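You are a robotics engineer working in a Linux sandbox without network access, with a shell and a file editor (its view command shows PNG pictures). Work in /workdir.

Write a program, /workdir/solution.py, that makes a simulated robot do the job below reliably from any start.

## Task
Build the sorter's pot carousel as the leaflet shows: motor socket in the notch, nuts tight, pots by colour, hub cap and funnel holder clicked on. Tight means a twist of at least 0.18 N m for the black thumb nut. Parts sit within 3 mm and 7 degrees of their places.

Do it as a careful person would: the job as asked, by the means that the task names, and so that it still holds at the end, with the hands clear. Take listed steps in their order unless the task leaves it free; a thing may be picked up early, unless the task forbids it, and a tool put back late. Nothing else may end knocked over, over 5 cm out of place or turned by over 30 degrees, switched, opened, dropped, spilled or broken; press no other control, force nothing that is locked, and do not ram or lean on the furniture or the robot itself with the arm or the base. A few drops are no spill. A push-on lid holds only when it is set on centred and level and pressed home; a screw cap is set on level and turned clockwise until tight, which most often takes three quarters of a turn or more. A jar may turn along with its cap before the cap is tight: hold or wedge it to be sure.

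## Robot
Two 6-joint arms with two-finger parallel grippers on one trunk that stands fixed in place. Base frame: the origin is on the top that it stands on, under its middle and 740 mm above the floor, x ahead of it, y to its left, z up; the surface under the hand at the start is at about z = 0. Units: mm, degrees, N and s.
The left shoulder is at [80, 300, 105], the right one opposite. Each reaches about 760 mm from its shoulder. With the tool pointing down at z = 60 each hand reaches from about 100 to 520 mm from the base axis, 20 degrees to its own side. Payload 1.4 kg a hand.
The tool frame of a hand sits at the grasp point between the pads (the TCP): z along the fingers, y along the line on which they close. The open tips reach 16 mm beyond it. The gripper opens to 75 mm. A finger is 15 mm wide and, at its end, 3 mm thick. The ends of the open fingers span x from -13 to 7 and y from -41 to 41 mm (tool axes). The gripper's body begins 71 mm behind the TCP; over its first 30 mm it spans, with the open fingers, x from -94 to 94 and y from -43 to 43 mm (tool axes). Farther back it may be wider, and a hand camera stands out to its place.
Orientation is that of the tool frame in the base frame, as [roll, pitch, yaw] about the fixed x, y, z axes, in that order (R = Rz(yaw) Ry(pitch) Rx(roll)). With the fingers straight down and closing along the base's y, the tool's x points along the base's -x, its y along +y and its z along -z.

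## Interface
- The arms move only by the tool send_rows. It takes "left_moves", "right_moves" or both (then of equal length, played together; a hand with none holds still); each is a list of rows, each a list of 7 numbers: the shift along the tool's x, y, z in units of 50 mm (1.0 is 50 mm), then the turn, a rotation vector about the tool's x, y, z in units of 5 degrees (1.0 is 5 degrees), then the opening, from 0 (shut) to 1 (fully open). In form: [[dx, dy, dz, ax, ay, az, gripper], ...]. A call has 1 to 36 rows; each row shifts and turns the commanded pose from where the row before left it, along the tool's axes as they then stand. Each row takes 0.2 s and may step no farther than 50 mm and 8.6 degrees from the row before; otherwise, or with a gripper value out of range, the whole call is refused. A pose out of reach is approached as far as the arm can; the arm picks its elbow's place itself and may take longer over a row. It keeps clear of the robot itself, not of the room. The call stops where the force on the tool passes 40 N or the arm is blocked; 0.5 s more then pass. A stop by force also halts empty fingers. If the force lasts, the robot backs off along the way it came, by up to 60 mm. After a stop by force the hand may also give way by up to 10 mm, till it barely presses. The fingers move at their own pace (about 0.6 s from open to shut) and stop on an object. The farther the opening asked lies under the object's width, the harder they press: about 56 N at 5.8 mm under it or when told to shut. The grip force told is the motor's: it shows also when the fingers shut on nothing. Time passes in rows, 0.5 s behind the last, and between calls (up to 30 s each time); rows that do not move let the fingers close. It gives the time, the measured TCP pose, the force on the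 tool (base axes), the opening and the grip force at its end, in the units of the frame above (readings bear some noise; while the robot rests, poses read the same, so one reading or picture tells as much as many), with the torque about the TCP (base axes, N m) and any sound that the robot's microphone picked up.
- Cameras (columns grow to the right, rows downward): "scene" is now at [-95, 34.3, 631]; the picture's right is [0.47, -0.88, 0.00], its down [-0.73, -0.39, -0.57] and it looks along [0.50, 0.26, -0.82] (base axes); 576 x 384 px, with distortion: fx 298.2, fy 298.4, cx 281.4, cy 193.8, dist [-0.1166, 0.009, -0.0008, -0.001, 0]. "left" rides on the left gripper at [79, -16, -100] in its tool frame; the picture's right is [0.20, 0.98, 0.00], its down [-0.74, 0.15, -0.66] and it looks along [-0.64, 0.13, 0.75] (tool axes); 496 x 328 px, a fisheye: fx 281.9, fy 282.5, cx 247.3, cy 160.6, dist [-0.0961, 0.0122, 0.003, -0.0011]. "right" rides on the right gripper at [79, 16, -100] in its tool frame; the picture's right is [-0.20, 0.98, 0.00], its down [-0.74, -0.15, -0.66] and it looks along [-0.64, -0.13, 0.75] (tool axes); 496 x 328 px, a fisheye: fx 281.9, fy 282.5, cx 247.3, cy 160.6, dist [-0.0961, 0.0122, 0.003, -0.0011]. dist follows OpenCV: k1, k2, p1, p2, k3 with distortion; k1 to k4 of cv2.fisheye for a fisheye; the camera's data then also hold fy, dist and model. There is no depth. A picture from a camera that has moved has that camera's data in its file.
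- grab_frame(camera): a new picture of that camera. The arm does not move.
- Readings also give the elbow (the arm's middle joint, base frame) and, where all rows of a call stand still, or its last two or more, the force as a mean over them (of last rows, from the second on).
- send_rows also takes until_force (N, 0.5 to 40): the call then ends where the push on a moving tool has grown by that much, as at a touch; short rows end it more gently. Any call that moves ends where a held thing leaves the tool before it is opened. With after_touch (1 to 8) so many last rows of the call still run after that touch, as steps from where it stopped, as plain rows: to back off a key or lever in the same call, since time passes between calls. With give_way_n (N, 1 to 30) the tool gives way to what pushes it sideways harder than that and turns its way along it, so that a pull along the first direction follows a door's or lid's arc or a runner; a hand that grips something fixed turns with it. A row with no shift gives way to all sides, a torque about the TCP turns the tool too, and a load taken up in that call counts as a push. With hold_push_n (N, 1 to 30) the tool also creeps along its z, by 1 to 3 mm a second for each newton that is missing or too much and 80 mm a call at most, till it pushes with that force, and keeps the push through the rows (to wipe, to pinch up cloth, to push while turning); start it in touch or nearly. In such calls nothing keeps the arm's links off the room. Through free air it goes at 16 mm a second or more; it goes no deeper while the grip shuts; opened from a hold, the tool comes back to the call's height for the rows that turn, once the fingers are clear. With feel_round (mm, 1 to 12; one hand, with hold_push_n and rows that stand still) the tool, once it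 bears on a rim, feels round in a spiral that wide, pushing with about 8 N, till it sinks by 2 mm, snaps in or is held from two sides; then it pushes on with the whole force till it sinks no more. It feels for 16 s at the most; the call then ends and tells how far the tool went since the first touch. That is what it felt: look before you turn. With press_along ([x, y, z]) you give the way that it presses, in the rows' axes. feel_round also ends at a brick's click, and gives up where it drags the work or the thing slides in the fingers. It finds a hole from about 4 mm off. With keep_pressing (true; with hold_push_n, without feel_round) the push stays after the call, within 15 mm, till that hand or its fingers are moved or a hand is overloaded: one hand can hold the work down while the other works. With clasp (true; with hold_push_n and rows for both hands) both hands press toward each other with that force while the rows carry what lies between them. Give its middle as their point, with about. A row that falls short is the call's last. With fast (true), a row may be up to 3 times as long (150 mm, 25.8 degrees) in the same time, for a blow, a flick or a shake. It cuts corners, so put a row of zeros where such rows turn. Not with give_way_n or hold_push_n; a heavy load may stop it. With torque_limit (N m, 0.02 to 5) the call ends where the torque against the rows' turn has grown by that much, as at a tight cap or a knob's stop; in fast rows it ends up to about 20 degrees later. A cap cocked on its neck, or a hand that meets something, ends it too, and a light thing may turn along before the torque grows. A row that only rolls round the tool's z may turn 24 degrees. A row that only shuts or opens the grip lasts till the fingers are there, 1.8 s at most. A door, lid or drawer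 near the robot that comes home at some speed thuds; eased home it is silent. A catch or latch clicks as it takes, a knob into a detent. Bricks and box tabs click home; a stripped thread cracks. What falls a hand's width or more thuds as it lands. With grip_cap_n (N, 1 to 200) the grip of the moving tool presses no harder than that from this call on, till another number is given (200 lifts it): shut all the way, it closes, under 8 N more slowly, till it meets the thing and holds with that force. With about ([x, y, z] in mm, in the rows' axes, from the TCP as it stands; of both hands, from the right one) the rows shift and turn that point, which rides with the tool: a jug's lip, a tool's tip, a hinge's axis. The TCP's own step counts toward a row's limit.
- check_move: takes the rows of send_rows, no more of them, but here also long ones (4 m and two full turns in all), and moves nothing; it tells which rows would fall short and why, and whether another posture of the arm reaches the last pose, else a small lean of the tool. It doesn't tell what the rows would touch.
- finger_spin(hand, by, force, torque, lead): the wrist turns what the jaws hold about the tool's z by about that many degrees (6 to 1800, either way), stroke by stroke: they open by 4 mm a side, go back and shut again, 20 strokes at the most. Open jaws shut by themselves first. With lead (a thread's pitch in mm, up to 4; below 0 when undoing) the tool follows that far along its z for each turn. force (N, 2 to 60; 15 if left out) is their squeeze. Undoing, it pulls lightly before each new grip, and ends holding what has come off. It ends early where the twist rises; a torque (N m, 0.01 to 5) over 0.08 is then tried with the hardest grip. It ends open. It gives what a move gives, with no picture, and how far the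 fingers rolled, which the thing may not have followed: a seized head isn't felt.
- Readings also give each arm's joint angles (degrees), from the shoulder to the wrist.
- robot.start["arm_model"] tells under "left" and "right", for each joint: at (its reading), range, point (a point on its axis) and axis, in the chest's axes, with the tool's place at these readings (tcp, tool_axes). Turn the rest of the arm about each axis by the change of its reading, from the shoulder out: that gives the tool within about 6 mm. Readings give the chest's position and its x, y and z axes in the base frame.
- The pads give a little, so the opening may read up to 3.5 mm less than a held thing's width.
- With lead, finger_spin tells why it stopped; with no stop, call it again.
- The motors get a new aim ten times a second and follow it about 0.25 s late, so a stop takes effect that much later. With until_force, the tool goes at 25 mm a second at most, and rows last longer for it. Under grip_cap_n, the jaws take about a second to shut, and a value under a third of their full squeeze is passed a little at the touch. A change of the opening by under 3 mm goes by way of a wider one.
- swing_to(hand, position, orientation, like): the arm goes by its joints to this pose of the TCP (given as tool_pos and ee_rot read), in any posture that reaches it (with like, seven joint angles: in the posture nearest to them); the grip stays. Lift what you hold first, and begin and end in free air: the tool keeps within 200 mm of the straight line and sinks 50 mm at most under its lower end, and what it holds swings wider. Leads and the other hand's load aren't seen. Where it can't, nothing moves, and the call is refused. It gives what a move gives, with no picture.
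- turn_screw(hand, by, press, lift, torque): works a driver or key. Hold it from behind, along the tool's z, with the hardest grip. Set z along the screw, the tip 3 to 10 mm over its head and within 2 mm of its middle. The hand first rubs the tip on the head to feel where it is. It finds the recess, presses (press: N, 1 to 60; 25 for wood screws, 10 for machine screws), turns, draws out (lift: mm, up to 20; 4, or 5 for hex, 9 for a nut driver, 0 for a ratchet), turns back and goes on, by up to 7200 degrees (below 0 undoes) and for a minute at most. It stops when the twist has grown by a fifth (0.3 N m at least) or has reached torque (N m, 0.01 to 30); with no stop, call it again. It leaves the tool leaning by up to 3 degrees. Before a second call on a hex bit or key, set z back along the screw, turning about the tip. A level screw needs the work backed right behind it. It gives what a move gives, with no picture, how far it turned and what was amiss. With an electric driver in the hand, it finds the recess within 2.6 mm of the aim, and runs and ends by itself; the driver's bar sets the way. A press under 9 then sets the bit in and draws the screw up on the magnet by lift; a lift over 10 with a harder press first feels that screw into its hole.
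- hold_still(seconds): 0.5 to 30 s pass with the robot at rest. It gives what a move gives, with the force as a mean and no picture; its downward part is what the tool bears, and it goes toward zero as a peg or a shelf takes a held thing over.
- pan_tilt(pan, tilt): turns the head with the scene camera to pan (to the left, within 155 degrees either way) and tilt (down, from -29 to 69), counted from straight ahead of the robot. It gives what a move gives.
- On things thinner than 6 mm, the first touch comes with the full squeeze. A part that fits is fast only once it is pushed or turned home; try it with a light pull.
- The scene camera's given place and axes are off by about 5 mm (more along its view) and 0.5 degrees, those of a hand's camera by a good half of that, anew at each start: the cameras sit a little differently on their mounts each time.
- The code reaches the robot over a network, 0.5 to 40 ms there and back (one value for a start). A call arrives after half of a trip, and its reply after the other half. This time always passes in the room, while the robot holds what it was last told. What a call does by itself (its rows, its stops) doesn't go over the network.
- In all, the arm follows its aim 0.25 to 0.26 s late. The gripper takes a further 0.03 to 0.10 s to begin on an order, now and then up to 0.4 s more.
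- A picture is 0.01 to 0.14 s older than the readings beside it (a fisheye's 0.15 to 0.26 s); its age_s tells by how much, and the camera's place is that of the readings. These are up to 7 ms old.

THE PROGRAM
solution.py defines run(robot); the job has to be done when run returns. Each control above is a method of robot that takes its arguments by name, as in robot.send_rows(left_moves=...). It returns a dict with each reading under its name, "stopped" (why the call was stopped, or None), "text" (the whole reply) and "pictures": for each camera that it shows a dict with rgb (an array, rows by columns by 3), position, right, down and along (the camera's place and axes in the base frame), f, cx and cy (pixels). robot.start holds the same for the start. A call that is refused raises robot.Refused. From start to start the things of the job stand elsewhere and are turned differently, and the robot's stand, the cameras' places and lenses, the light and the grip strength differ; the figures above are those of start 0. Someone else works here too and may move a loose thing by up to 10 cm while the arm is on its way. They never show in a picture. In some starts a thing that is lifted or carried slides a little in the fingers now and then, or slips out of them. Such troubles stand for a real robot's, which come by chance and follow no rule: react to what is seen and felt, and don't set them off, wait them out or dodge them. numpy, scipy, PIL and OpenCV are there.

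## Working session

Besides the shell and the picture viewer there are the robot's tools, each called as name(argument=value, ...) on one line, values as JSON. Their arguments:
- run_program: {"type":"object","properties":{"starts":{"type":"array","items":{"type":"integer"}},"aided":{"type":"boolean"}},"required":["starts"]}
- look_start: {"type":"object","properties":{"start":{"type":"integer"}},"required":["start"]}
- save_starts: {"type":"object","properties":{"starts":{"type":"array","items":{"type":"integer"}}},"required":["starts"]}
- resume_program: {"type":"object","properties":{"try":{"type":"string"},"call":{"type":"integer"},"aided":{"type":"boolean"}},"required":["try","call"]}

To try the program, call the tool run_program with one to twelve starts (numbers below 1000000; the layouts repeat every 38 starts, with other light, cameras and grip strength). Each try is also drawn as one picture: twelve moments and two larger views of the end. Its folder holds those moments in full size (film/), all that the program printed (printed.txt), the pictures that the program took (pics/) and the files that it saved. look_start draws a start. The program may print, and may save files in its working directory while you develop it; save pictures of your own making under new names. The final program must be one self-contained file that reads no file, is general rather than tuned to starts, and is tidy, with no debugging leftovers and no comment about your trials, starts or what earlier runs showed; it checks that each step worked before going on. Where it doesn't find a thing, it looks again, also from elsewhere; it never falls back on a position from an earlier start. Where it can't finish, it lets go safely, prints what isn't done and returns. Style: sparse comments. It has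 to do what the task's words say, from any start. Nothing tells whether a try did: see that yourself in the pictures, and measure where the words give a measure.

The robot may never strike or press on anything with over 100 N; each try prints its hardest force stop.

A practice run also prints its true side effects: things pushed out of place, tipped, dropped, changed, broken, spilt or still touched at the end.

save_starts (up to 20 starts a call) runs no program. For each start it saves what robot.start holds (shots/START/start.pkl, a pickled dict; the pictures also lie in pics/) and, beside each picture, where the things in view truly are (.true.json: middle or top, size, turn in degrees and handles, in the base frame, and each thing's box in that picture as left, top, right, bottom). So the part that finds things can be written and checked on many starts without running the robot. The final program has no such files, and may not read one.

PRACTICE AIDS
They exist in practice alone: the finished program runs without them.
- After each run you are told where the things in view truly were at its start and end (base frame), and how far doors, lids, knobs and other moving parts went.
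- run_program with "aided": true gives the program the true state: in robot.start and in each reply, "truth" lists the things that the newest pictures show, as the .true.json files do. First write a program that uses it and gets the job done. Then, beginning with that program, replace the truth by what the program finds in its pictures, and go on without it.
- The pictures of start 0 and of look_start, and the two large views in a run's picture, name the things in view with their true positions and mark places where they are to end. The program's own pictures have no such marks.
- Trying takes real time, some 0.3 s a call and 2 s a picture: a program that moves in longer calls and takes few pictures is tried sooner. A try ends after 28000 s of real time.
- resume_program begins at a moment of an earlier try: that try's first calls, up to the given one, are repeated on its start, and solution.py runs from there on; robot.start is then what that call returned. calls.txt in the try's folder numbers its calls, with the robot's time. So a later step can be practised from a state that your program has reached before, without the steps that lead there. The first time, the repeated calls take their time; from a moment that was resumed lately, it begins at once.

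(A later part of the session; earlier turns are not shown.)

```bash
cd /workdir && cat prog/30_view.py prog/40_world.py
```

```text
# ---------------------------------------------------------------- pictures

HUES = {'teal': (178, 22, 0.15, 0.4), 'orange': (20, 12, 0.45, 0.75), 'red': (356, 14, 0.35, 0.65), 'yellow': (47, 12, 0.45, 0.75),
        'green': (125, 30, 0.2, 0.5), 'blue': (222, 18, 0.4, 0.7), 'brass': (44, 14, 0.2, 0.85)}


def sample(image, uv):
    flat = uv.reshape(-1, 1, 2) if uv.ndim == 2 else uv.reshape(-1, uv.shape[-2], 2)
    if flat.size == 0:
        return np.zeros(uv.shape[:-1] + image.shape[2:])
    out = cv2.remap(image, flat.astype(np.float32), None, cv2.INTER_LINEAR, borderMode=cv2.BORDER_REPLICATE)
    return out.reshape(uv.shape[:-1] + image.shape[2:])


def cast(scene, rays):
    """Distance, paint, normal and number of the first shape that each ray meets; all in the camera's axes."""
    dist, normal = np.full(len(rays), 1e4), np.zeros((len(rays), 3))
    paint, which = np.zeros(len(rays), int), np.full(len(rays), -1)
    for k, (shape, T) in enumerate(scene):
        d, face = shape.cast(-T[:3, 3] @ T[:3, :3], rays @ T[:3, :3])
        hit = np.flatnonzero(d < dist)
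        dist[hit], paint[hit], which[hit] = d[hit], shape.paint[face[hit]], k
        normal[hit] = shape.normal[face[hit]] @ T[:3, :3].T
    return dist, paint, normal, which


class View:
    def __init__(self, camera, data, posture):
        self.camera, self.posture, self.rgb = camera, posture, np.ascontiguousarray(data['rgb'])
        self.h, self.w = self.rgb.shape[:2]
        self.f = np.array([data['f'], data.get('fy', data['f'])], float)
        self.c = np.array([data['cx'], data['cy']], float)
        self.dist, self.fisheye = np.array(data.get('dist', np.zeros(5)), float), data.get('model') == 'fisheye'
        u, _, vt = np.linalg.svd(np.array([data['right'], data['down'], data['along']], float).T)
        self.told = frame(u @ vt, data['position'])
        rgb = cv2.GaussianBlur(self.rgb.astype(np.float32), (0, 0), 0.6)
        self.img = rgb / max(np.percentile(rgb.max(2), 80), 20).astype(np.float32)
        y = self.img @ np.float32([0.3, 0.5, 0.2])
        self.tone = np.dstack([y, (self.img[..., 0] - y) * 0.9, (self.img[..., 2] - y) * 0.9])
        self.hsv = cv2.cvtColor(self.img + np.float32(0.02), cv2.COLOR_RGB2HSV)
        self.open = np.ones((self.h, self.w), np.float32)
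        if self.fisheye:
            self.open[norm(np.dstack(np.mgrid[:self.h, :self.w][::-1]) - self.c, axis=2) > 262] = 0
        self.keys = {}

    def pixels(self, P):
        """Pixels of points in the camera's axes."""
        x, y, z, k = P[..., 0], P[..., 1], P[..., 2], self.dist
        if self.fisheye:
            r = np.hypot(x, y) + 1e-9
            t = np.arctan2(r, z)
            s = np.minimum(t, 1.45) ** 2
            g = t * (1 + s * (k[0] + s * (k[1] + s * (k[2] + s * k[3])))) / r
            return np.stack([x * g, y * g], -1) * self.f + self.c
        x, y = x / np.maximum(z, 0.01), y / np.maximum(z, 0.01)
        s = np.minimum(x * x + y * y, 3.0)
        g = 1 + s * (k[0] + s * (k[1] + s * k[4]))
        return np.stack([x * g + 2 * k[2] * x * y + k[3] * (s + 2 * x * x),
                         y * g + 2 * k[3] * x * y + k[2] * (s + 2 * y * y)], -1) * self.f + self.c

    def rays(self, uv):
        target = (np.asarray(uv, float) - self.c) / self.f
        v = target.copy()
        for _ in range(8):
            r = norm(v, axis=-1, keepdims=True) + 1e-9
            d = np.concatenate([v / r * np.sin(r), np.cos(r)] if self.fisheye else [v, np.ones_like(r)], -1)
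            v = v + 1.15 * (target - (self.pixels(d) - self.c) / self.f)
        return unit(d)

    def shows(self, uv, rim=3):
        inside = np.all((uv > rim) & (uv < (self.w - 1 - rim, self.h - 1 - rim)), -1)
        return inside & (sample(self.open, np.clip(uv, -9, 999)) > 0.9)

    def key(self, paint):
        """How much each pixel looks like the paint, 0 to 1; None for a paint with no colour of its own."""
        if paint not in self.keys:
            h, s, v = np.moveaxis(self.hsv, 2, 0)
            key = None
            if paint in HUES:
                hue, width, pale, full = HUES[paint]
                key = ramp(np.abs(wrap(h - hue)), 1.3 * width, 0.7 * width) * ramp(s, pale, full)
            elif paint == 'black':
                r, g, b = np.moveaxis(self.img, 2, 0)
                key = ramp(np.maximum(r, g), 0.62, 0.4) * ramp(r - b, 0.2, 0.1) * ramp(np.maximum(g - r, (b - r) / 2), 0.24, 0.15)
            elif paint == 'dark':
                key = ramp(v, 0.85, 0.25)
            self.keys[paint] = None if key is None else key.astype(np.float32)
        return self.keys[paint]

    def outline(self, shape, T, others=(), most=300):
        """Points on the edges of a shape that should show here: place, direction, and the paints to either side."""
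        eye = inv(T)[:3, 3]
        front = shape.facing(eye)[shape.sides]
        e = np.flatnonzero((front[:, 0] != front[:, 1]) | (shape.sharp & front[:, 0]))
        A, B = shape.ends[e, 0], shape.ends[e, 1]
        mid = (A + B) / 2 - eye
        run = np.r_[0, np.cumsum(norm(np.cross(B - A, mid), axis=1) / (mid * mid).sum(1) * self.f[0])]
        at = np.arange(0.7, run[-1], np.clip(run[-1] / most / 3, 1.5, 12))
        k = np.searchsorted(run, at) - 1
        P, along = A[k] + (B - A)[k] * ((at - run[k]) / np.diff(run)[k])[:, None], unit(B - A)[k]
        C = apply(T, P)
        ok = self.shows(self.pixels(C)) & (C[:, 2] > 10)
        P, C, along = P[ok], C[ok], along[ok]
        ray = unit(C)
        across = unit(np.cross(ray, along @ T[:3, :3].T)) / self.f[0]
        hits = cast([(shape, T), *others], np.vstack([ray + across * s for s in (-0.03, 0.03, -1.2, 1.2)]))
        dist, paint, normal, which = (a.reshape(4, len(P), *a.shape[1:]) for a in hits)
        dist = dist - norm(C, axis=1)
        ok = (np.abs(dist[:2].min(0)) < 1.2) & (dist[2:].min(0) > -12) & ((paint[0] != paint[1]) | (paint[2] == paint[3]))
        for a, b in ((0, 1), (2, 3)):
            apart = (which[a] != which[b]) & (paint[a] == PAINTS.index('plain'))
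            ok &= (paint[a] != paint[b]) | apart | ((normal[a] * normal[b]).sum(1) < 0.8)
        ok = np.flatnonzero(ok)
        ok = ok[::max(1, round(len(ok) / most))]
        return P[ok], along[ok], paint[2:].T[ok]

    def traces(self, T, P, along):
        """Pixels of edge points, the edges' normals, and the slopes along these with a twist of the shape."""
        C = apply(T, P)
        uv = self.pixels(C)
        D = np.stack([(self.pixels(C + 0.01 * T[:3, k]) - uv) / 0.01 for k in range(3)], 2)
        n = unit(np.einsum('nij,nj->ni', D, along))[:, ::-1] * (-1, 1)
        g = np.einsum('ni,nij->nj', n, D)
        return uv, n, np.c_[g, np.radians(np.cross(P, g))]

    def contrasts(self, paints):
        """For each coloured paint on just one side of edge points: its key, those points, and that side."""
        for p in np.unique(paints):
            side = (paints[:, 0] == p).astype(float) - (paints[:, 1] == p)
            if self.key(PAINTS[p]) is not None and side.any():
                yield self.key(PAINTS[p]), side != 0, side[side != 0]

    def match(self, uv, n, paints, sigma):
        """Offsets along the normals to the likeliest edges, their strengths, and which of them have a colour."""
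        reach = int(2.5 * sigma) + 2
        s = np.arange(-2 * reach - 6, 2 * reach + 7) / 2
        line, beside = uv[:, None] + s[:, None] * n[:, None], n[:, None, ::-1] * (-1, 1)
        tone = sum(sample(self.tone, line + beside * k) for k in (-1.0, 0.0, 1.0)) / 3
        power = norm(tone[:, 8:-4] - tone[:, 4:-8], axis=2)
        gate, keyed = np.zeros(power.shape), np.zeros(len(n), bool)
        for key, m, side in self.contrasts(paints):
            k = sample(key, line[m])
            change = (k[:, 1:-11] + k[:, 3:-9] - k[:, 9:-3] - k[:, 11:-1]) / 2 * side[:, None]
            gate[m], keyed = np.maximum(gate[m], ramp(change, 0.05, 0.4)), keyed | m
        gate[~keyed] = 1
        peak = (power[:, 1:-1] >= power[:, :-2]) & (power[:, 1:-1] > power[:, 2:]) & self.shows(line[:, 7:-7], 1)
        value = (power / (power + 0.1) * gate * ramp(power, 0.015, 0.04))[:, 1:-1] * peak
        i, k = np.arange(len(n)), np.argmax(value * np.exp(-0.5 * (s[7:-7] / (sigma + 1)) ** 2), 1)
        a, b, c = power[i, k], power[i, k + 1], power[i, k + 2]
        return s[k + 7] + 0.25 * np.clip((c - a) / (2 * b - a - c + 1e-6), -1, 1), value[i, k], keyed

    def best_shifts(self, uv, n, paints, spread, count):
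        """Shifts in the picture, within a covariance, that lay the edge points on the most contrast."""
        reach = min(3 * np.sqrt(np.diag(spread).max()) + 2, 90)
        step = max(1.0, reach / 18)
        grid = np.dstack(np.meshgrid(*[np.arange(-reach, reach + 0.1, step)] * 2))
        few = slice(None, None, max(1, len(uv) // 130))
        spots, n, paints = grid.reshape(-1, 1, 2) + uv[few], n[few], paints[few]
        gap = n * max(1.5, step)

        def change(image, m):
            image = cv2.GaussianBlur(image, (0, 0), 0.6 * step)
            return sample(image, spots[:, m] - gap[m]) - sample(image, spots[:, m] + gap[m])

        power = norm(change(self.tone, slice(None)), axis=2)
        value = 0.3 * power / (power + 0.15)
        for key, m, side in self.contrasts(paints):
            value[:, m] += change(key, m) * side
        value = (value * self.shows(spots)).mean(1).reshape(grid.shape[:2])
        value = (value - np.median(value)) * np.exp(-0.06 * ((grid @ inv(spread + np.eye(2))) * grid).sum(2))
        peaks = value >= cv2.dilate(value, np.ones((5, 5)))
        return grid[peaks][np.argsort(-value[peaks])[:count]]

    def refine(self, shape, T, prior, others=(), only=None):
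        """Fits a shape's pose to the edges, from a guess with a covariance; None if too little of it shows."""
        def edges(y):
            P, along, paints = self.outline(shape, T @ twist(y), others)
            m = slice(None) if only is None else only(P, paints)
            return P[m], along[m], paints[m]

        first = edges(np.zeros(6))
        if len(first[0]) < 12:
            return None
        uv, n, J = self.traces(T, *first[:2])
        sigma, starts, centre = np.sqrt(((J @ prior) * J).sum(1).mean()), [np.zeros(6)], first[0].mean(0)
        if sigma > 2.5:
            at = self.pixels(apply(T, centre))
            D = np.array([self.pixels(apply(T @ twist(0.01 * e), centre)) - at for e in np.eye(6)]).T / 0.01
            gain = prior @ D.T @ inv(D @ prior @ D.T + 0.1 * np.eye(2))
            starts = [gain @ s for s in self.best_shifts(uv, n, first[2], D @ prior @ D.T, 2)]
            sigma = np.sqrt(((J @ (prior - gain @ D @ prior)) * J).sum(1).mean() + (sigma / 6) ** 2)
        fits = [Fit(self, T, y, prior, edges, np.clip(sigma, 1.2, 7)) for y in starts]
        return max(fits, key=lambda fit: fit.score - 0.004 * fit.surprise)


class Fit:
    """A pose T in the camera's axes, the information that the picture gives on it, and how well the edges agree."""

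    def __init__(self, view, T, y, prior, edges, sigma):
        self.T, self.score, self.surprise, self.count = T, 0.0, 0.0, 0
        for k, s in enumerate(np.r_[np.geomspace(sigma, 1.0, 3 + int(sigma)), 0.8, 0.8]):
            if k % 3 == 0:
                P, along, paints = edges(y)
                if len(P) < 12:
                    return
            uv, n, J = view.traces(T @ twist(y), P, along)
            d, strength, keyed = view.match(uv, n, paints, s)
            w = strength * np.where(keyed, 1, 0.5) / (1 + (d / (0.7 * s)) ** 2) / (0.9 * s) ** 2
            J = np.c_[J, (paints[:, 1] == 0).astype(float) - (paints[:, 0] == 0)]
            H, b = J.T @ (J * w[:, None]), J.T @ (d * w)
            swell = H[:6, 6] / (H[6, 6] + 0.3 ** -2)
            H, b = H[:6, :6] - np.outer(swell, H[6, :6]), b[:6] - swell * b[6]
            step = np.linalg.solve(np.eye(6) + prior @ H, prior @ b - y)
            y = y + step
        hit = ramp(np.abs(d), 1.8, 0.8) * ramp(strength, 0.08, 0.3)
        self.T, self.H, self.b, self.count = T @ twist(y), H, b - H @ step, len(P)
        self.score = np.average(hit, weights=np.where(keyed, 1, 0.3))
        self.surprise = y @ np.linalg.solve(prior + 1e-6 * np.eye(6), y)


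# ---------------------------------------------------------------- the estimate of arms, cameras and parts

PLAY = np.array([0.15, 0.13, 0.13, 0.17, 0.17, 0.22])
OFFSETS = np.array([0.6, 0.7, 0.7, 2.5, 2.0, 2.8])
FLEX = np.array([0, 0.04, 0.03, 0.55, 0.45, 0])


class Trouble(Exception):
    pass


class Lost(Trouble):
    def __init__(self, part):
        super().__init__(f'the {part.name} is not where it was')
        self.part = part


class Node:
    """A pose T from a parent (a node, a hand or None for the room), and six numbers of the state that correct it."""

    def __init__(self, index, name=None, kind=None):
        self.at, self.name, self.kind = slice(index, index + 6), name, kind
        self.parent = self.T = None
        self.sure = False


class World:
    """One Kalman filter: per arm the joints' offsets, flex and play; then the cameras' and the parts' poses."""

    def __init__(self):
        self.arm = {'left': 0, 'right': 18}
        self.cameras = {name: Node(36 + 6 * k) for k, name in enumerate([*SIDE, 'scene'])}
        self.feet = {'left': Node(54), 'right': Node(60)}
        self.parts = {name: Node(66 + 6 * k, name, kind) for k, (name, kind) in enumerate(KINDS.items())}
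        self.x = np.zeros(66 + 6 * len(KINDS))
        self.P = np.zeros((len(self.x),) * 2)
        self.q, self.opening, self.hands = {}, {}, list(SIDE)
        for hand, k in self.arm.items():
            self.x[k + 6:k + 12] = FLEX
            self.P[k:k + 18, k:k + 18] = np.diag(np.r_[OFFSETS, 0.4 * FLEX, PLAY] ** 2)
            self.put(self.feet[hand], shift(60, 300 * SIDE[hand], 0), (10, 8, 5, 0.4, 0.4, 0.01))
            self.x[self.feet[hand].at] = 0, 0, 0, 0, -0.95, 0
            self.put(self.cameras[hand], camera_mount(hand), (1.7, 1.7, 3.3, 0.2, 0.2, 0.2), hand)
        self.put(self.cameras['scene'], np.eye(4), (3.5, 3.5, 7, 0.4, 0.4, 0.4))

    def known(self):
        return [part for part in self.parts.values() if part.T is not None]

    def held(self, hand):
        return next((part for part in self.known() if part.parent == hand), None)

    def put(self, node, T, sigma, parent=None):
        node.T, node.parent = T, parent
        self.x[node.at] = self.P[node.at] = self.P[:, node.at] = 0
        self.loosen(node, sigma)

    def loosen(self, node, sigma):
        """Adds doubt about a node's pose, along and about its parent's axes."""
        R = np.kron(np.eye(2), node.T[:3, :3])
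        self.P[node.at, node.at] += R.T @ np.diag(np.square(sigma)) @ R

    def renewed(self, hand, q):
        """The state's slice for an arm's play, and the share of it that is new once the arm has moved to q."""
        moved = np.abs(q - self.q.get(hand, q))
        fresh = np.minimum(0.5 * np.minimum(np.maximum(moved - 0.08, 0) / 0.6, 1) + moved.max() / 40, 1)
        return slice(self.arm[hand] + 12, self.arm[hand] + 18), fresh

    def read(self, hand, q, opening):
        play, fresh = self.renewed(hand, q)
        keep = np.sqrt(1 - fresh)
        self.x[play] *= keep
        self.P[play] *= keep[:, None]
        self.P[:, play] *= keep
        self.P[play, play] += np.diag(fresh * PLAY ** 2)
        self.q[hand], self.opening[hand] = q, opening

    def errors(self, hand, q):
        """The matrix that gives true minus read joint angles from the state."""
        part, E = self.held(hand), np.zeros((6, len(self.x)))
        torque = gravity(hand, q, part.kind.mass if part else 0.0)
        E[:, self.arm[hand]:self.arm[hand] + 18] = np.c_[np.eye(6), np.diag(torque), np.eye(6)]
        return E

    def true_joints(self, hand, q=None):
        q = self.q[hand] if q is None else q
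        return q + self.errors(hand, q) @ self.x

    def joints(self, hand, T):
        """The readings at which the tool will truly be at T."""
        q, x = ik(hand, inv(self.root(hand)) @ T), self.x.copy()
        if np.isnan(q).any():
            raise Trouble('a pose is out of reach')
        guess = q - self.errors(hand, q) @ x
        play, fresh = self.renewed(hand, guess)
        x[play] *= np.sqrt(1 - fresh)
        return q - self.errors(hand, guess) @ x

    def root(self, hand):
        return self.pose(self.feet[hand]) @ inv(self.feet[hand].T)

    def link(self, node):
        """A node's pose in the room, and its twist for a change of the state."""
        if node is None:
            return np.eye(4), np.zeros((6, len(self.x)))
        if isinstance(node, str):
            E, root = self.errors(node, self.q[node]), self.root(node)
            q = self.q[node] + E @ self.x
            return root @ fk(node, q), self.link(self.feet[node])[1] + adjoint(root) @ jacobian(node, q, 0) @ E
        T, B = self.link(node.parent)
        T = T @ node.T @ twist(self.x[node.at])
        B[:, node.at] += adjoint(T)
        return T, B

    def pose(self, node):
        if isinstance(node, str):
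            return self.root(node) @ fk(node, self.true_joints(node))
        return np.eye(4) if node is None else self.pose(node.parent) @ node.T @ twist(self.x[node.at])

    def between(self, a, b):
        """The pose of b from a, and its twist in b's axes for a change of the state."""
        (A, Ba), (B, Bb) = self.link(a), self.link(b)
        return inv(A) @ B, adjoint(inv(B)) @ (Bb - Ba)

    def attach(self, node, parent, turn=0.0):
        """Gives a node another parent, and may turn its axes about its z."""
        T, B = self.between(parent, node)
        T, B = T @ rz(turn), adjoint(rz(-turn)) @ B
        self.P[node.at] = B @ self.P
        self.P[:, node.at] = self.P @ B.T
        node.T, node.parent, self.x[node.at] = T, parent, 0

    def update(self, a, b, T, H, push=np.zeros(6)):
        """Takes in that b lies at T from a, with the information H."""
        before = self.x.copy()
        for _ in range(3):
            now, B = self.between(a, b)
            PB = self.P @ B.T
            gain = PB @ inv(np.eye(6) + H @ B @ PB)
            self.x = before + gain @ (H @ (untwist(inv(now) @ T) + B @ (self.x - before)) + push)
        self.P -= gain @ H @ PB.T
        self.P = (self.P + self.P.T) / 2

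    def tie(self, a, b, T, sigma):
        """Takes in that b lies at T from a, with these doubts along and about a's axes."""
        R = np.kron(np.eye(2), T[:3, :3])
        self.update(a, b, T, R.T @ np.diag(1 / np.square(sigma)) @ R)

    def centre(self, part, hand, point):
        """Takes in that the shut fingers have brought a point of the part, and its axis, into their middle."""
        T = self.between(hand, part)[0]
        n = T[1, :3]
        J = np.array([np.r_[n, np.radians(np.cross(point, n))] / 0.3, np.r_[0, 0, 0, np.cross((0, 0, 1), n)] / 1.5])
        off = np.array([apply(T, point)[1] / 0.3, np.degrees(n[2]) / 1.5])
        self.update(hand, part, T, J.T @ J, -J.T @ off)

    def camera(self, view):
        node = self.cameras[view.camera]
        if view.camera == 'scene':
            node.T = view.told
        return node

    def family(self, part):
        """A part and all that is mounted on it."""
        return [part] + [p for child in self.known() if child.parent is part for p in self.family(child)]

    def scene(self, view, without=()):
        """The shapes that may hide things in a view, in its camera's axes."""
        shapes = [(part.kind.shape, self.pose(part)) for part in self.known() if part not in without]
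        for hand, (q, opening) in view.posture.items():
            frames = self.root(hand) @ np.array(chain(hand, self.true_joints(hand, q)))
            shapes += [(FINGERS[s], frames[6] @ shift(0, s * opening / 2, 0)) for s in FINGERS] + [(PALM, frames[6])]
            shapes += [(FOOT, self.pose(self.feet[hand])), *zip(LIMBS[:2] if hand == view.camera else LIMBS, frames)]
            shapes += [] if hand == view.camera else [(BRACKET, frames[6])]
        back = inv(self.pose(self.camera(view)))
        return [(shape, back @ T) for shape, T in shapes + [(MAST, np.eye(4))]]

    def view(self, camera, data):
        return View(camera, data, {hand: (self.q[hand], self.opening[hand]) for hand in SIDE})

    def take_in(self, view, node, fit, doubt):
        soften = inv(np.eye(6) + fit.H @ np.diag(np.square(doubt)))
        self.update(self.camera(view), node, fit.T, soften @ fit.H, soften @ fit.b)

    def in_sight(self, view, part):
        T = self.between(self.camera(view), part)[0]
        return len(view.outline(part.kind.shape, T, self.scene(view, [part]))[0]) > 60

    def see(self, view, part, stray=None, loose=None):
        """Corrects the estimate by a part's edges, if they show in place or where loose may have strayed. Gives a score."""
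        T, B = self.between(self.camera(view), part)
        others, loose = self.scene(view, [part]), loose or part
        doubt = np.array([2, 2, 2, 1, 1, 1] if part.kind.rough else [0.15] * 6)
        prior = B @ self.P @ B.T + np.diag(doubt ** 2)
        fit = view.refine(part.kind.shape, T, prior, others)
        score = fit.score if fit and fit.surprise < 30 else 0.0
        if stray is not None and score < 0.8:
            D = B[:, loose.at] @ np.kron(np.eye(2), loose.T[:3, :3]).T * stray
            wide = view.refine(part.kind.shape, T, prior + D @ D.T, others)
            if wide and wide.surprise < 30 and wide.count > 45 and wide.score > max(score + 0.08, 0.58):
                fit, score = wide, wide.score
                self.loosen(loose, stray)
        if score < (0.6 if stray is None else 0.5) or fit.count < 14 + 11 * view.fisheye:
            return 0.0
        self.take_in(view, part, fit, doubt)
        return score

    def see_fingers(self, view):
        """Finds the camera's true place on the hand from the outline of the open fingers."""
        hand, half = view.camera, self.opening[view.camera] / 2
        pair = joined([(FINGERS[s], shift(0, s * half, 0)) for s in FINGERS])
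        T, B = self.between(self.cameras[hand], hand)
        doubt = np.array([0.25, 0.15, 0.25, 0.2, 0.2, 0.2])
        fit = view.refine(pair, T, B @ self.P @ B.T + np.diag(doubt ** 2),
                          only=lambda P, paints: (paints.min(1) == 0) & (P[:, 2] > -34))
        if fit is None or fit.score < 0.7:
            return False
        self.take_in(view, hand, fit, doubt)
        return True
```

```bash
cd /workdir && cat prog/45_find.py
```

```text
# ---------------------------------------------------------------- finding things anywhere

RESTS = {'funnel': [(0, 360), (180, 360), (73.3, 20)], 'motor': [(0, 360)]}
BERTHS = {'plate': (-8, 35, 12, 30), 'funnel': (88, -88, 8, 14)}
RIMS = {'leaflet': ([shift(x) @ ry(-63) for x in (500, 520, 540)], rounded(148, 210, 1, 0, 2), ry(90) @ shift(0, 0, -148), [0]),
        'basket': ([shift(0, 0, 80)], rounded(170, 130, 25, 0, 4), shift(0, 0, -80), range(-9, 10, 3)),
        'tray': ([shift(0, 0, 8)], rounded(140, 145, 12, 0), shift(0, 0, -8), range(-8, 9, 2)),
        'turntable': ([shift(0, 0, 7)], ring(88, 0), shift(0, 0, -7), [0])}


def sort_of(part):
    return part.name.split()[-1]


def blur(image, sigma):
    return cv2.GaussianBlur(image.astype(np.float32), (0, 0), sigma)


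def correlate(image, template):
    return cv2.matchTemplate(image.astype(np.float32), template.astype(np.float32), cv2.TM_CCORR)


def resting(shape, T, floor):
    """The pose T, raised or lowered till the shape touches the floor."""
    return shift(0, 0, floor - apply(T, shape.points)[..., 2].min(-1)) @ T


def floor_at(world, p, part=None):
    """The height of what lies under a point, and how far it is from there to a tray's rim."""
    floor, rim = 0.0, 99.0
    for tray in world.known():
        if sort_of(tray) == 'tray':
            at = apply(inv(world.pose(tray)), np.r_[p[:2], 0])[:2]
            outside = (np.abs(at) - (139, 144)).max()
            floor, rim = 4.0 if outside < 0 else floor, min(rim, abs(outside))
            if tray.name == 'white tray' and part and part.name in BERTHS:
                *middle, height, reach = BERTHS[part.name]
                floor = height if norm(at - middle) < reach else floor
    return floor, rim


def on_level(eye, rays, z):
    return eye + rays * ((z - eye[2]) / np.minimum(rays[..., 2], -1e-3))[..., None]


def edge_chart(world, views, plane, step):
    """All views laid on a plane: its grid, the edges' doubled directions, the saturation, and where any view shows it."""
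    grid = np.dstack(np.meshgrid(np.arange(-60, 750, step), np.arange(-900, 901, step), [0.0]))
    total, seen = np.zeros((*grid.shape[:2], 3), np.float32), np.zeros(grid.shape[:2], np.float32)
    for view in views:
        C = apply(inv(world.pose(world.camera(view))) @ plane, grid)
        uv, coarse = view.pixels(C), C[::4, ::4].reshape(-1, 3)
        free = cast(world.scene(view), unit(coarse))[0] > norm(coarse, axis=1) - 25
        free = cv2.resize(free.reshape(C[::4, ::4].shape[:2]).astype(np.float32), C.shape[1::-1])
        shown = view.shows(uv) & (free > 0.95) & (C[..., 2] > 0.3 * norm(C, axis=2))
        tone, saturation = blur(sample(view.tone, np.clip(uv, -9, 999)), 0.7), sample(view.hsv, np.clip(uv, -9, 999))[..., 1]
        gx, gy = cv2.Sobel(tone, -1, 1, 0) / 4, cv2.Sobel(tone, -1, 0, 1) / 4
        power = np.sqrt((gx * gx + gy * gy).sum(2)) + 1e-6
        weight = 1 / power / (power + 0.06)
        total += np.dstack([(gx * gx - gy * gy).sum(2) * weight, 2 * (gx * gy).sum(2) * weight, saturation]) * shown[..., None]
        seen += shown
    return grid, *np.moveaxis(total / np.maximum(seen, 1)[..., None], 2, 0), np.minimum(seen, 1)


def find_by_rim(world, views, part, allowed, step=3.0):
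    """Scores and poses for a thing with no colour of its own, by its rim among the edges."""
    planes, loop, offset, yaws = RIMS[sort_of(part)]
    found, n = [], int(norm(loop, axis=1).max() / step) + 4
    for plane in planes:
        grid, cosine, sine, saturation, seen = edge_chart(world, views, plane, step)
        places = apply(plane, grid + offset[:3, 3])
        coloured = cv2.blur(ramp(saturation, 0.18, 0.32) * seen, (n, n)) / (cv2.blur(seen, (n, n)) + 0.01)
        fitting = allowed(places) * (np.abs(places[..., 2]) < 15) * (1 - 0.6 * ramp(coloured, 0.45, 0.85))
        for yaw in yaws:
            A, sides = apply(rz(yaw), loop)[:, :2] / step, np.zeros((4, 2 * n + 1, 2 * n + 1, 3), np.float32)
            for a, b in zip(A, np.roll(A, 1, 0)):
                x, y = unit(b - a)
                cv2.line(sides[round(np.arctan2(y, x) * 2 / np.pi) % 4], *np.round([a + n, b + n]).astype(int).tolist(),
                         (y * y - x * x, -2 * x * y, 1))
            scores = []
            for side in sides:
                c, s, shown = (cv2.filter2D(chart, -1, blur(side[..., k], 0.9) / side[..., 2].sum(), borderType=cv2.BORDER_CONSTANT)
                               for k, chart in enumerate((cosine, sine, seen)))
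                scores.append((c + s + 0.05) / (0.25 + 0.8 * shown))
            score = (np.mean(scores, 0) + np.min(scores, 0)) / 2 * fitting
            for _ in range(3):
                at = np.unravel_index(np.argmax(score), score.shape)
                found.append((score[at], plane @ shift(*grid[at]) @ rz(yaw) @ offset))
                score[norm(grid - grid[at], axis=2) < 130] = 0
    return sorted(found, key=lambda f: -f[0])


class Patch:
    """A small square picture of a paint's key round a point in the room, less what known things account for."""
    SIZE, MORE = 20, 12

    def __init__(self, world, view, scene, paint, point, reach):
        self.camera, self.paint = world.pose(world.camera(view)), PAINTS.index(paint)
        centre = apply(inv(self.camera), point)
        step = max(reach / norm(centre) / (self.SIZE - 5), 0.5 / view.f[0])
        right = unit(np.cross((0, 1, 0), centre))
        grid = np.arange(-self.SIZE - self.MORE, self.SIZE + self.MORE + 1) * step
        self.rays = unit(unit(centre) + grid[None, :, None] * right + grid[:, None, None] * np.cross(unit(centre), right))
        uv, self.soft = view.pixels(self.rays), max(1 / (step * view.f[0]), 0.6)
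        dist, paints = (a.reshape(uv.shape[:2]) for a in cast(scene, self.rays.reshape(-1, 3))[:2])
        taken = cv2.dilate((paints == self.paint).astype(np.uint8), np.ones((3, 3)), iterations=int(2 * self.soft + 1))
        self.valid = view.shows(uv) & (dist > norm(centre) - 0.5 * reach) & (taken == 0)
        self.key = sample(view.key(paint), np.clip(uv, -9, 999)) * self.valid

    def match(self, shape, T, slide):
        """How well the shape's paint covers the key, slid by up to so many cells; its share in sight; the ray there."""
        rays = self.rays[self.MORE:-self.MORE, self.MORE:-self.MORE]
        dist, paints = cast([(shape, inv(self.camera) @ T)], rays.reshape(-1, 3))[:2]
        painted = (paints == self.paint).reshape(rays.shape[:2])
        model, around = blur(painted, self.soft), 0.5 + 0.5 * (blur(painted, 2 + self.soft) > 0.04)
        cut = slice(self.MORE - slide, len(self.key) - self.MORE + slide)
        key, valid = self.key[cut, cut], self.valid[cut, cut]
        both, shown = correlate(key, model), np.maximum(correlate(valid, model ** 2), 0) + 1e-3
        share = shown / ((model ** 2).sum() + 0.01)
        score = both / np.sqrt(shown * (np.maximum(correlate(key ** 2, around), 0) + 1e-3)) * ramp(both / shown, 0.1, 0.45)
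        i, j = np.unravel_index(np.argmax(score * ramp(share, 0.1, 0.6)), score.shape)
        ray = self.camera[:3, :3] @ self.rays[self.SIZE + self.MORE - slide + i, self.SIZE + self.MORE - slide + j]
        return score[i, j], min(share[i, j], 1.0), ray


def blobs(view, camera, scene, paint, height, reach, allowed):
    """Points at a height in the room where a paint stands out on about the right scale, and nothing known explains it."""
    key = blur(view.key(paint) * view.open, 0.8)
    uv = 2 * np.argwhere(key[::2, ::2] > 0.25)[:, ::-1]
    uv, sums = uv[::1 + len(uv) // 6000], cv2.integral(key)
    rays = view.rays(uv)
    points = on_level(camera[:3, 3], rays @ camera[:3, :3].T, height)
    away, (dist, paints) = norm(points - camera[:3, 3], axis=1), cast(scene, rays)[:2]

    def mean(radius):
        (u0, v0), (u1, v1) = (np.clip(uv + s * (radius * view.f[0] / away + 1)[:, None], 0, (view.w, view.h)).astype(int).T for s in (-1, 1))
        return (sums[v1, u1] - sums[v0, u1] - sums[v1, u0] + sums[v0, u0]) / np.maximum((u1 - u0) * (v1 - v0), 1)

    worth = key[uv[:, 1], uv[:, 0]] * (mean(0.5 * reach) - mean(1.8 * reach)) / (mean(0.5 * reach) + 0.1)
    worth *= allowed(points) & (dist > away - reach / 2) & (paints != PAINTS.index(paint))
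    for _ in range(8):
        if worth.max(initial=0) > 0.1:
            yield points[np.argmax(worth)]
            worth[norm(points - points[np.argmax(worth)], axis=1) < max(reach, 25)] = 0


def find_by_paint(world, views, part, shape, allowed):
    """Scores and poses for a coloured part: tries its ways to rest on each blob, then checks them in all views."""
    paint, found = part.kind.paint, []
    painted = shape.faces[shape.paint == PAINTS.index(paint)].reshape(-1, 3)
    anchor = (painted.min(0) + painted.max(0)) / 2
    reach = norm(painted - anchor, axis=1).max()
    step = {0: 360, 1: 12, 2: 12}.get(part.kind.turns)
    rests = [resting(shape, rz(yaw) @ ry(lean) @ shift(*-anchor), 0)
             for lean, step in RESTS.get(part.name, [(0, step)]) for yaw in range(0, 360 // (part.kind.turns or 1), step)]
    height = np.mean([apply(T, anchor)[2] for T in rests])
    scenes = [world.scene(view, world.family(part)) for view in views]
    for view, scene in zip(views, scenes):
        camera = world.pose(world.camera(view))
        for seed in blobs(view, camera, scene, paint, height + 2, reach, allowed):
            patch, eye, matches = Patch(world, view, scene, paint, seed, reach), camera[:3, 3], []
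            for T in rests:
                at = apply(T, anchor)
                floor = floor_at(world, on_level(eye, seed - eye, at[2] + 6), part)[0]
                score, share, ray = patch.match(shape, shift(*on_level(eye, seed - eye, at[2] + floor) - at) @ T, Patch.MORE)
                floor = floor_at(world, on_level(eye, ray, at[2] + 6), part)[0]
                matches.append((score * ramp(share, 0.1, 0.6), shift(*on_level(eye, ray, at[2] + floor) - at) @ T))
            found += sorted(matches, key=lambda f: -f[0])[:5]
    checked = []
    for first, T in distinct(sorted(found, key=lambda f: -f[0])[:60])[:12]:
        score, share = np.array([Patch(world, view, scene, paint, apply(T, anchor), reach).match(shape, T, 5)[:2]
                                 for view, scene in zip(views, scenes)]).T
        checked.append(((first * 0.5 + score @ share ** 2) / (0.55 + share @ share), T))
    return sorted(checked, key=lambda f: -f[0])


def distinct(found):
    kept = []
    for score, T in found:
        if all(norm(untwist(inv(other) @ T)) > 11 for _, other in kept):
            kept.append((score, T))
    return kept


def doubts(world, part, T):
    """How far off a part that was found may be: it lies flat unless it is at a tray's rim or stands on a point."""
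    rim = floor_at(world, apply(T, part.kind.shape.middle), part)[1]
    loose = not part.kind.rough and part.name != 'base' and rim < part.kind.shape.radius + 8
    lean = 10 if loose else 5 if part.name == 'funnel' else 0.3
    return np.array([9, 9, 6 if part.name == 'leaflet' else 3 if loose else 0.7, lean, lean, 3 if part.kind.rough else 9])


def find(world, views, part, near=None, barred=(), least=1.28):
    """Looks for a part all over the views, or near a point, and enters it in the estimate. Tells whether it is there."""
    def allowed(P):
        ok = (P[..., 0] > -40) & (P[..., 0] < 660) & (np.hypot(P[..., 0] - 60, np.abs(P[..., 1]) - 300) < 680)
        if near is not None:
            ok &= norm(P[..., :2] - near[:2], axis=-1) < 170
        for p, radius in barred:
            ok &= norm(P[..., :2] - p[:2], axis=-1) > radius
        return ok

    family = world.family(part)
    shape = joined([(p.kind.shape, np.eye(4) if p is part else world.between(part, p)[0]) for p in family])
    if part.kind.paint:
        found = distinct([f for f in find_by_paint(world, views, part, shape, allowed) if f[0] > 0.5])[:5]
    else:
        found = [f for f in find_by_rim(world, views, part, allowed)[:1] if f[0] > 0.3]
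    if part.name == 'turntable':
        found = [(score + 0.25, shift(0, 0, floor_at(world, T[:3, 3])[0]) @ T) for score, T in found]
    if part.name in ('turntable', 'motor'):
        found = [(score, T @ rz(yaw)) for score, T in found[:2] for yaw in range(0, 90, 10)]
    best = (0.0, None)
    for score, T in found:
        R, fits = np.kron(np.eye(2), T[:3, :3]), []
        for view in views:
            camera = world.pose(world.camera(view))
            fit = view.refine(shape, inv(camera) @ T, R.T @ np.diag(np.square(doubts(world, part, T) * 0.6)) @ R,
                              world.scene(view, family))
            fits += [(fit.count, fit.score, camera @ fit.T)] if fit and fit.count else []
        total = score + sum(count * value for count, value, _ in fits) / (sum(f[0] for f in fits) + 10)
        if total > best[0]:
            best = total, T
            count, value, fitted = max(fits, key=lambda f: f[0] * f[1] ** 3, default=(0, 0, T))
            if value > 0.6:
                best = total, shift(*fitted[:2, 3] - T[:2, 3], 0) @ T @ rz(heading(inv(T) @ fitted) if part.kind.turns else 0)
    total, T = best
    if total < least:
        return False
    if part.T is not None and part.name == 'motor':
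        T = T @ rz(90 * np.round(heading(inv(T) @ world.pose(part)) / 90))
    world.put(part, T, doubts(world, part, T))
    for view in views:
        world.see(view, part)
    return True


def survey(world, views, names):
    """Finds things in the given order: the big ones come first, as they hide and carry the small ones."""
    for name in names:
        part, plate = world.parts[name], world.parts['plate']
        trays = [(world.pose(p)[:3, 3], 255) for p in world.known() if sort_of(p) == 'tray' and p is not part]
        near = world.pose(plate)[:3, 3] if name == 'white tray' and plate.T is not None else None
        large = part.kind.rough
        find(world, views, part, near, trays if large and name != 'leaflet' else (), 1.0 if large else 1.28)


def label_votes(world, view, motor):
    """For the motor's four sides: how surely the pale label, which is over the socket, shows there or does not."""
    x, z = (a.ravel() for a in np.meshgrid(np.arange(-12, 13, 2.0), np.arange(14, 27, 1.5)))
    band, rim = np.c_[x, np.full(len(x), -21.3), z], np.c_[x, np.full((len(x), 2), (-21.3, 35))]
    votes = np.zeros(4)
    for k in range(4):
        T = world.between(world.camera(view), motor)[0] @ rz(90 * k)
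        C = apply(T, np.vstack([band, rim]))
        clear = view.shows(view.pixels(C)) & (cast(world.scene(view), unit(C))[0] > norm(C, axis=1) - 3)
        light = np.median(sample(view.img, np.clip(view.pixels(C), -9, 999)).max(1).reshape(2, -1), 1)
        facing = T[:3, 1] @ unit(C[0])
        weight = ramp(facing, 0.15, 0.33) * ramp(16 * facing * view.f[0] / norm(C[0]), 2.5, 5) * (clear.mean() > 0.85)
        votes[k] = weight * np.clip((light[0] / (light[1] + 0.01) - 0.49) / 0.045, -4, 4)
    return votes
```

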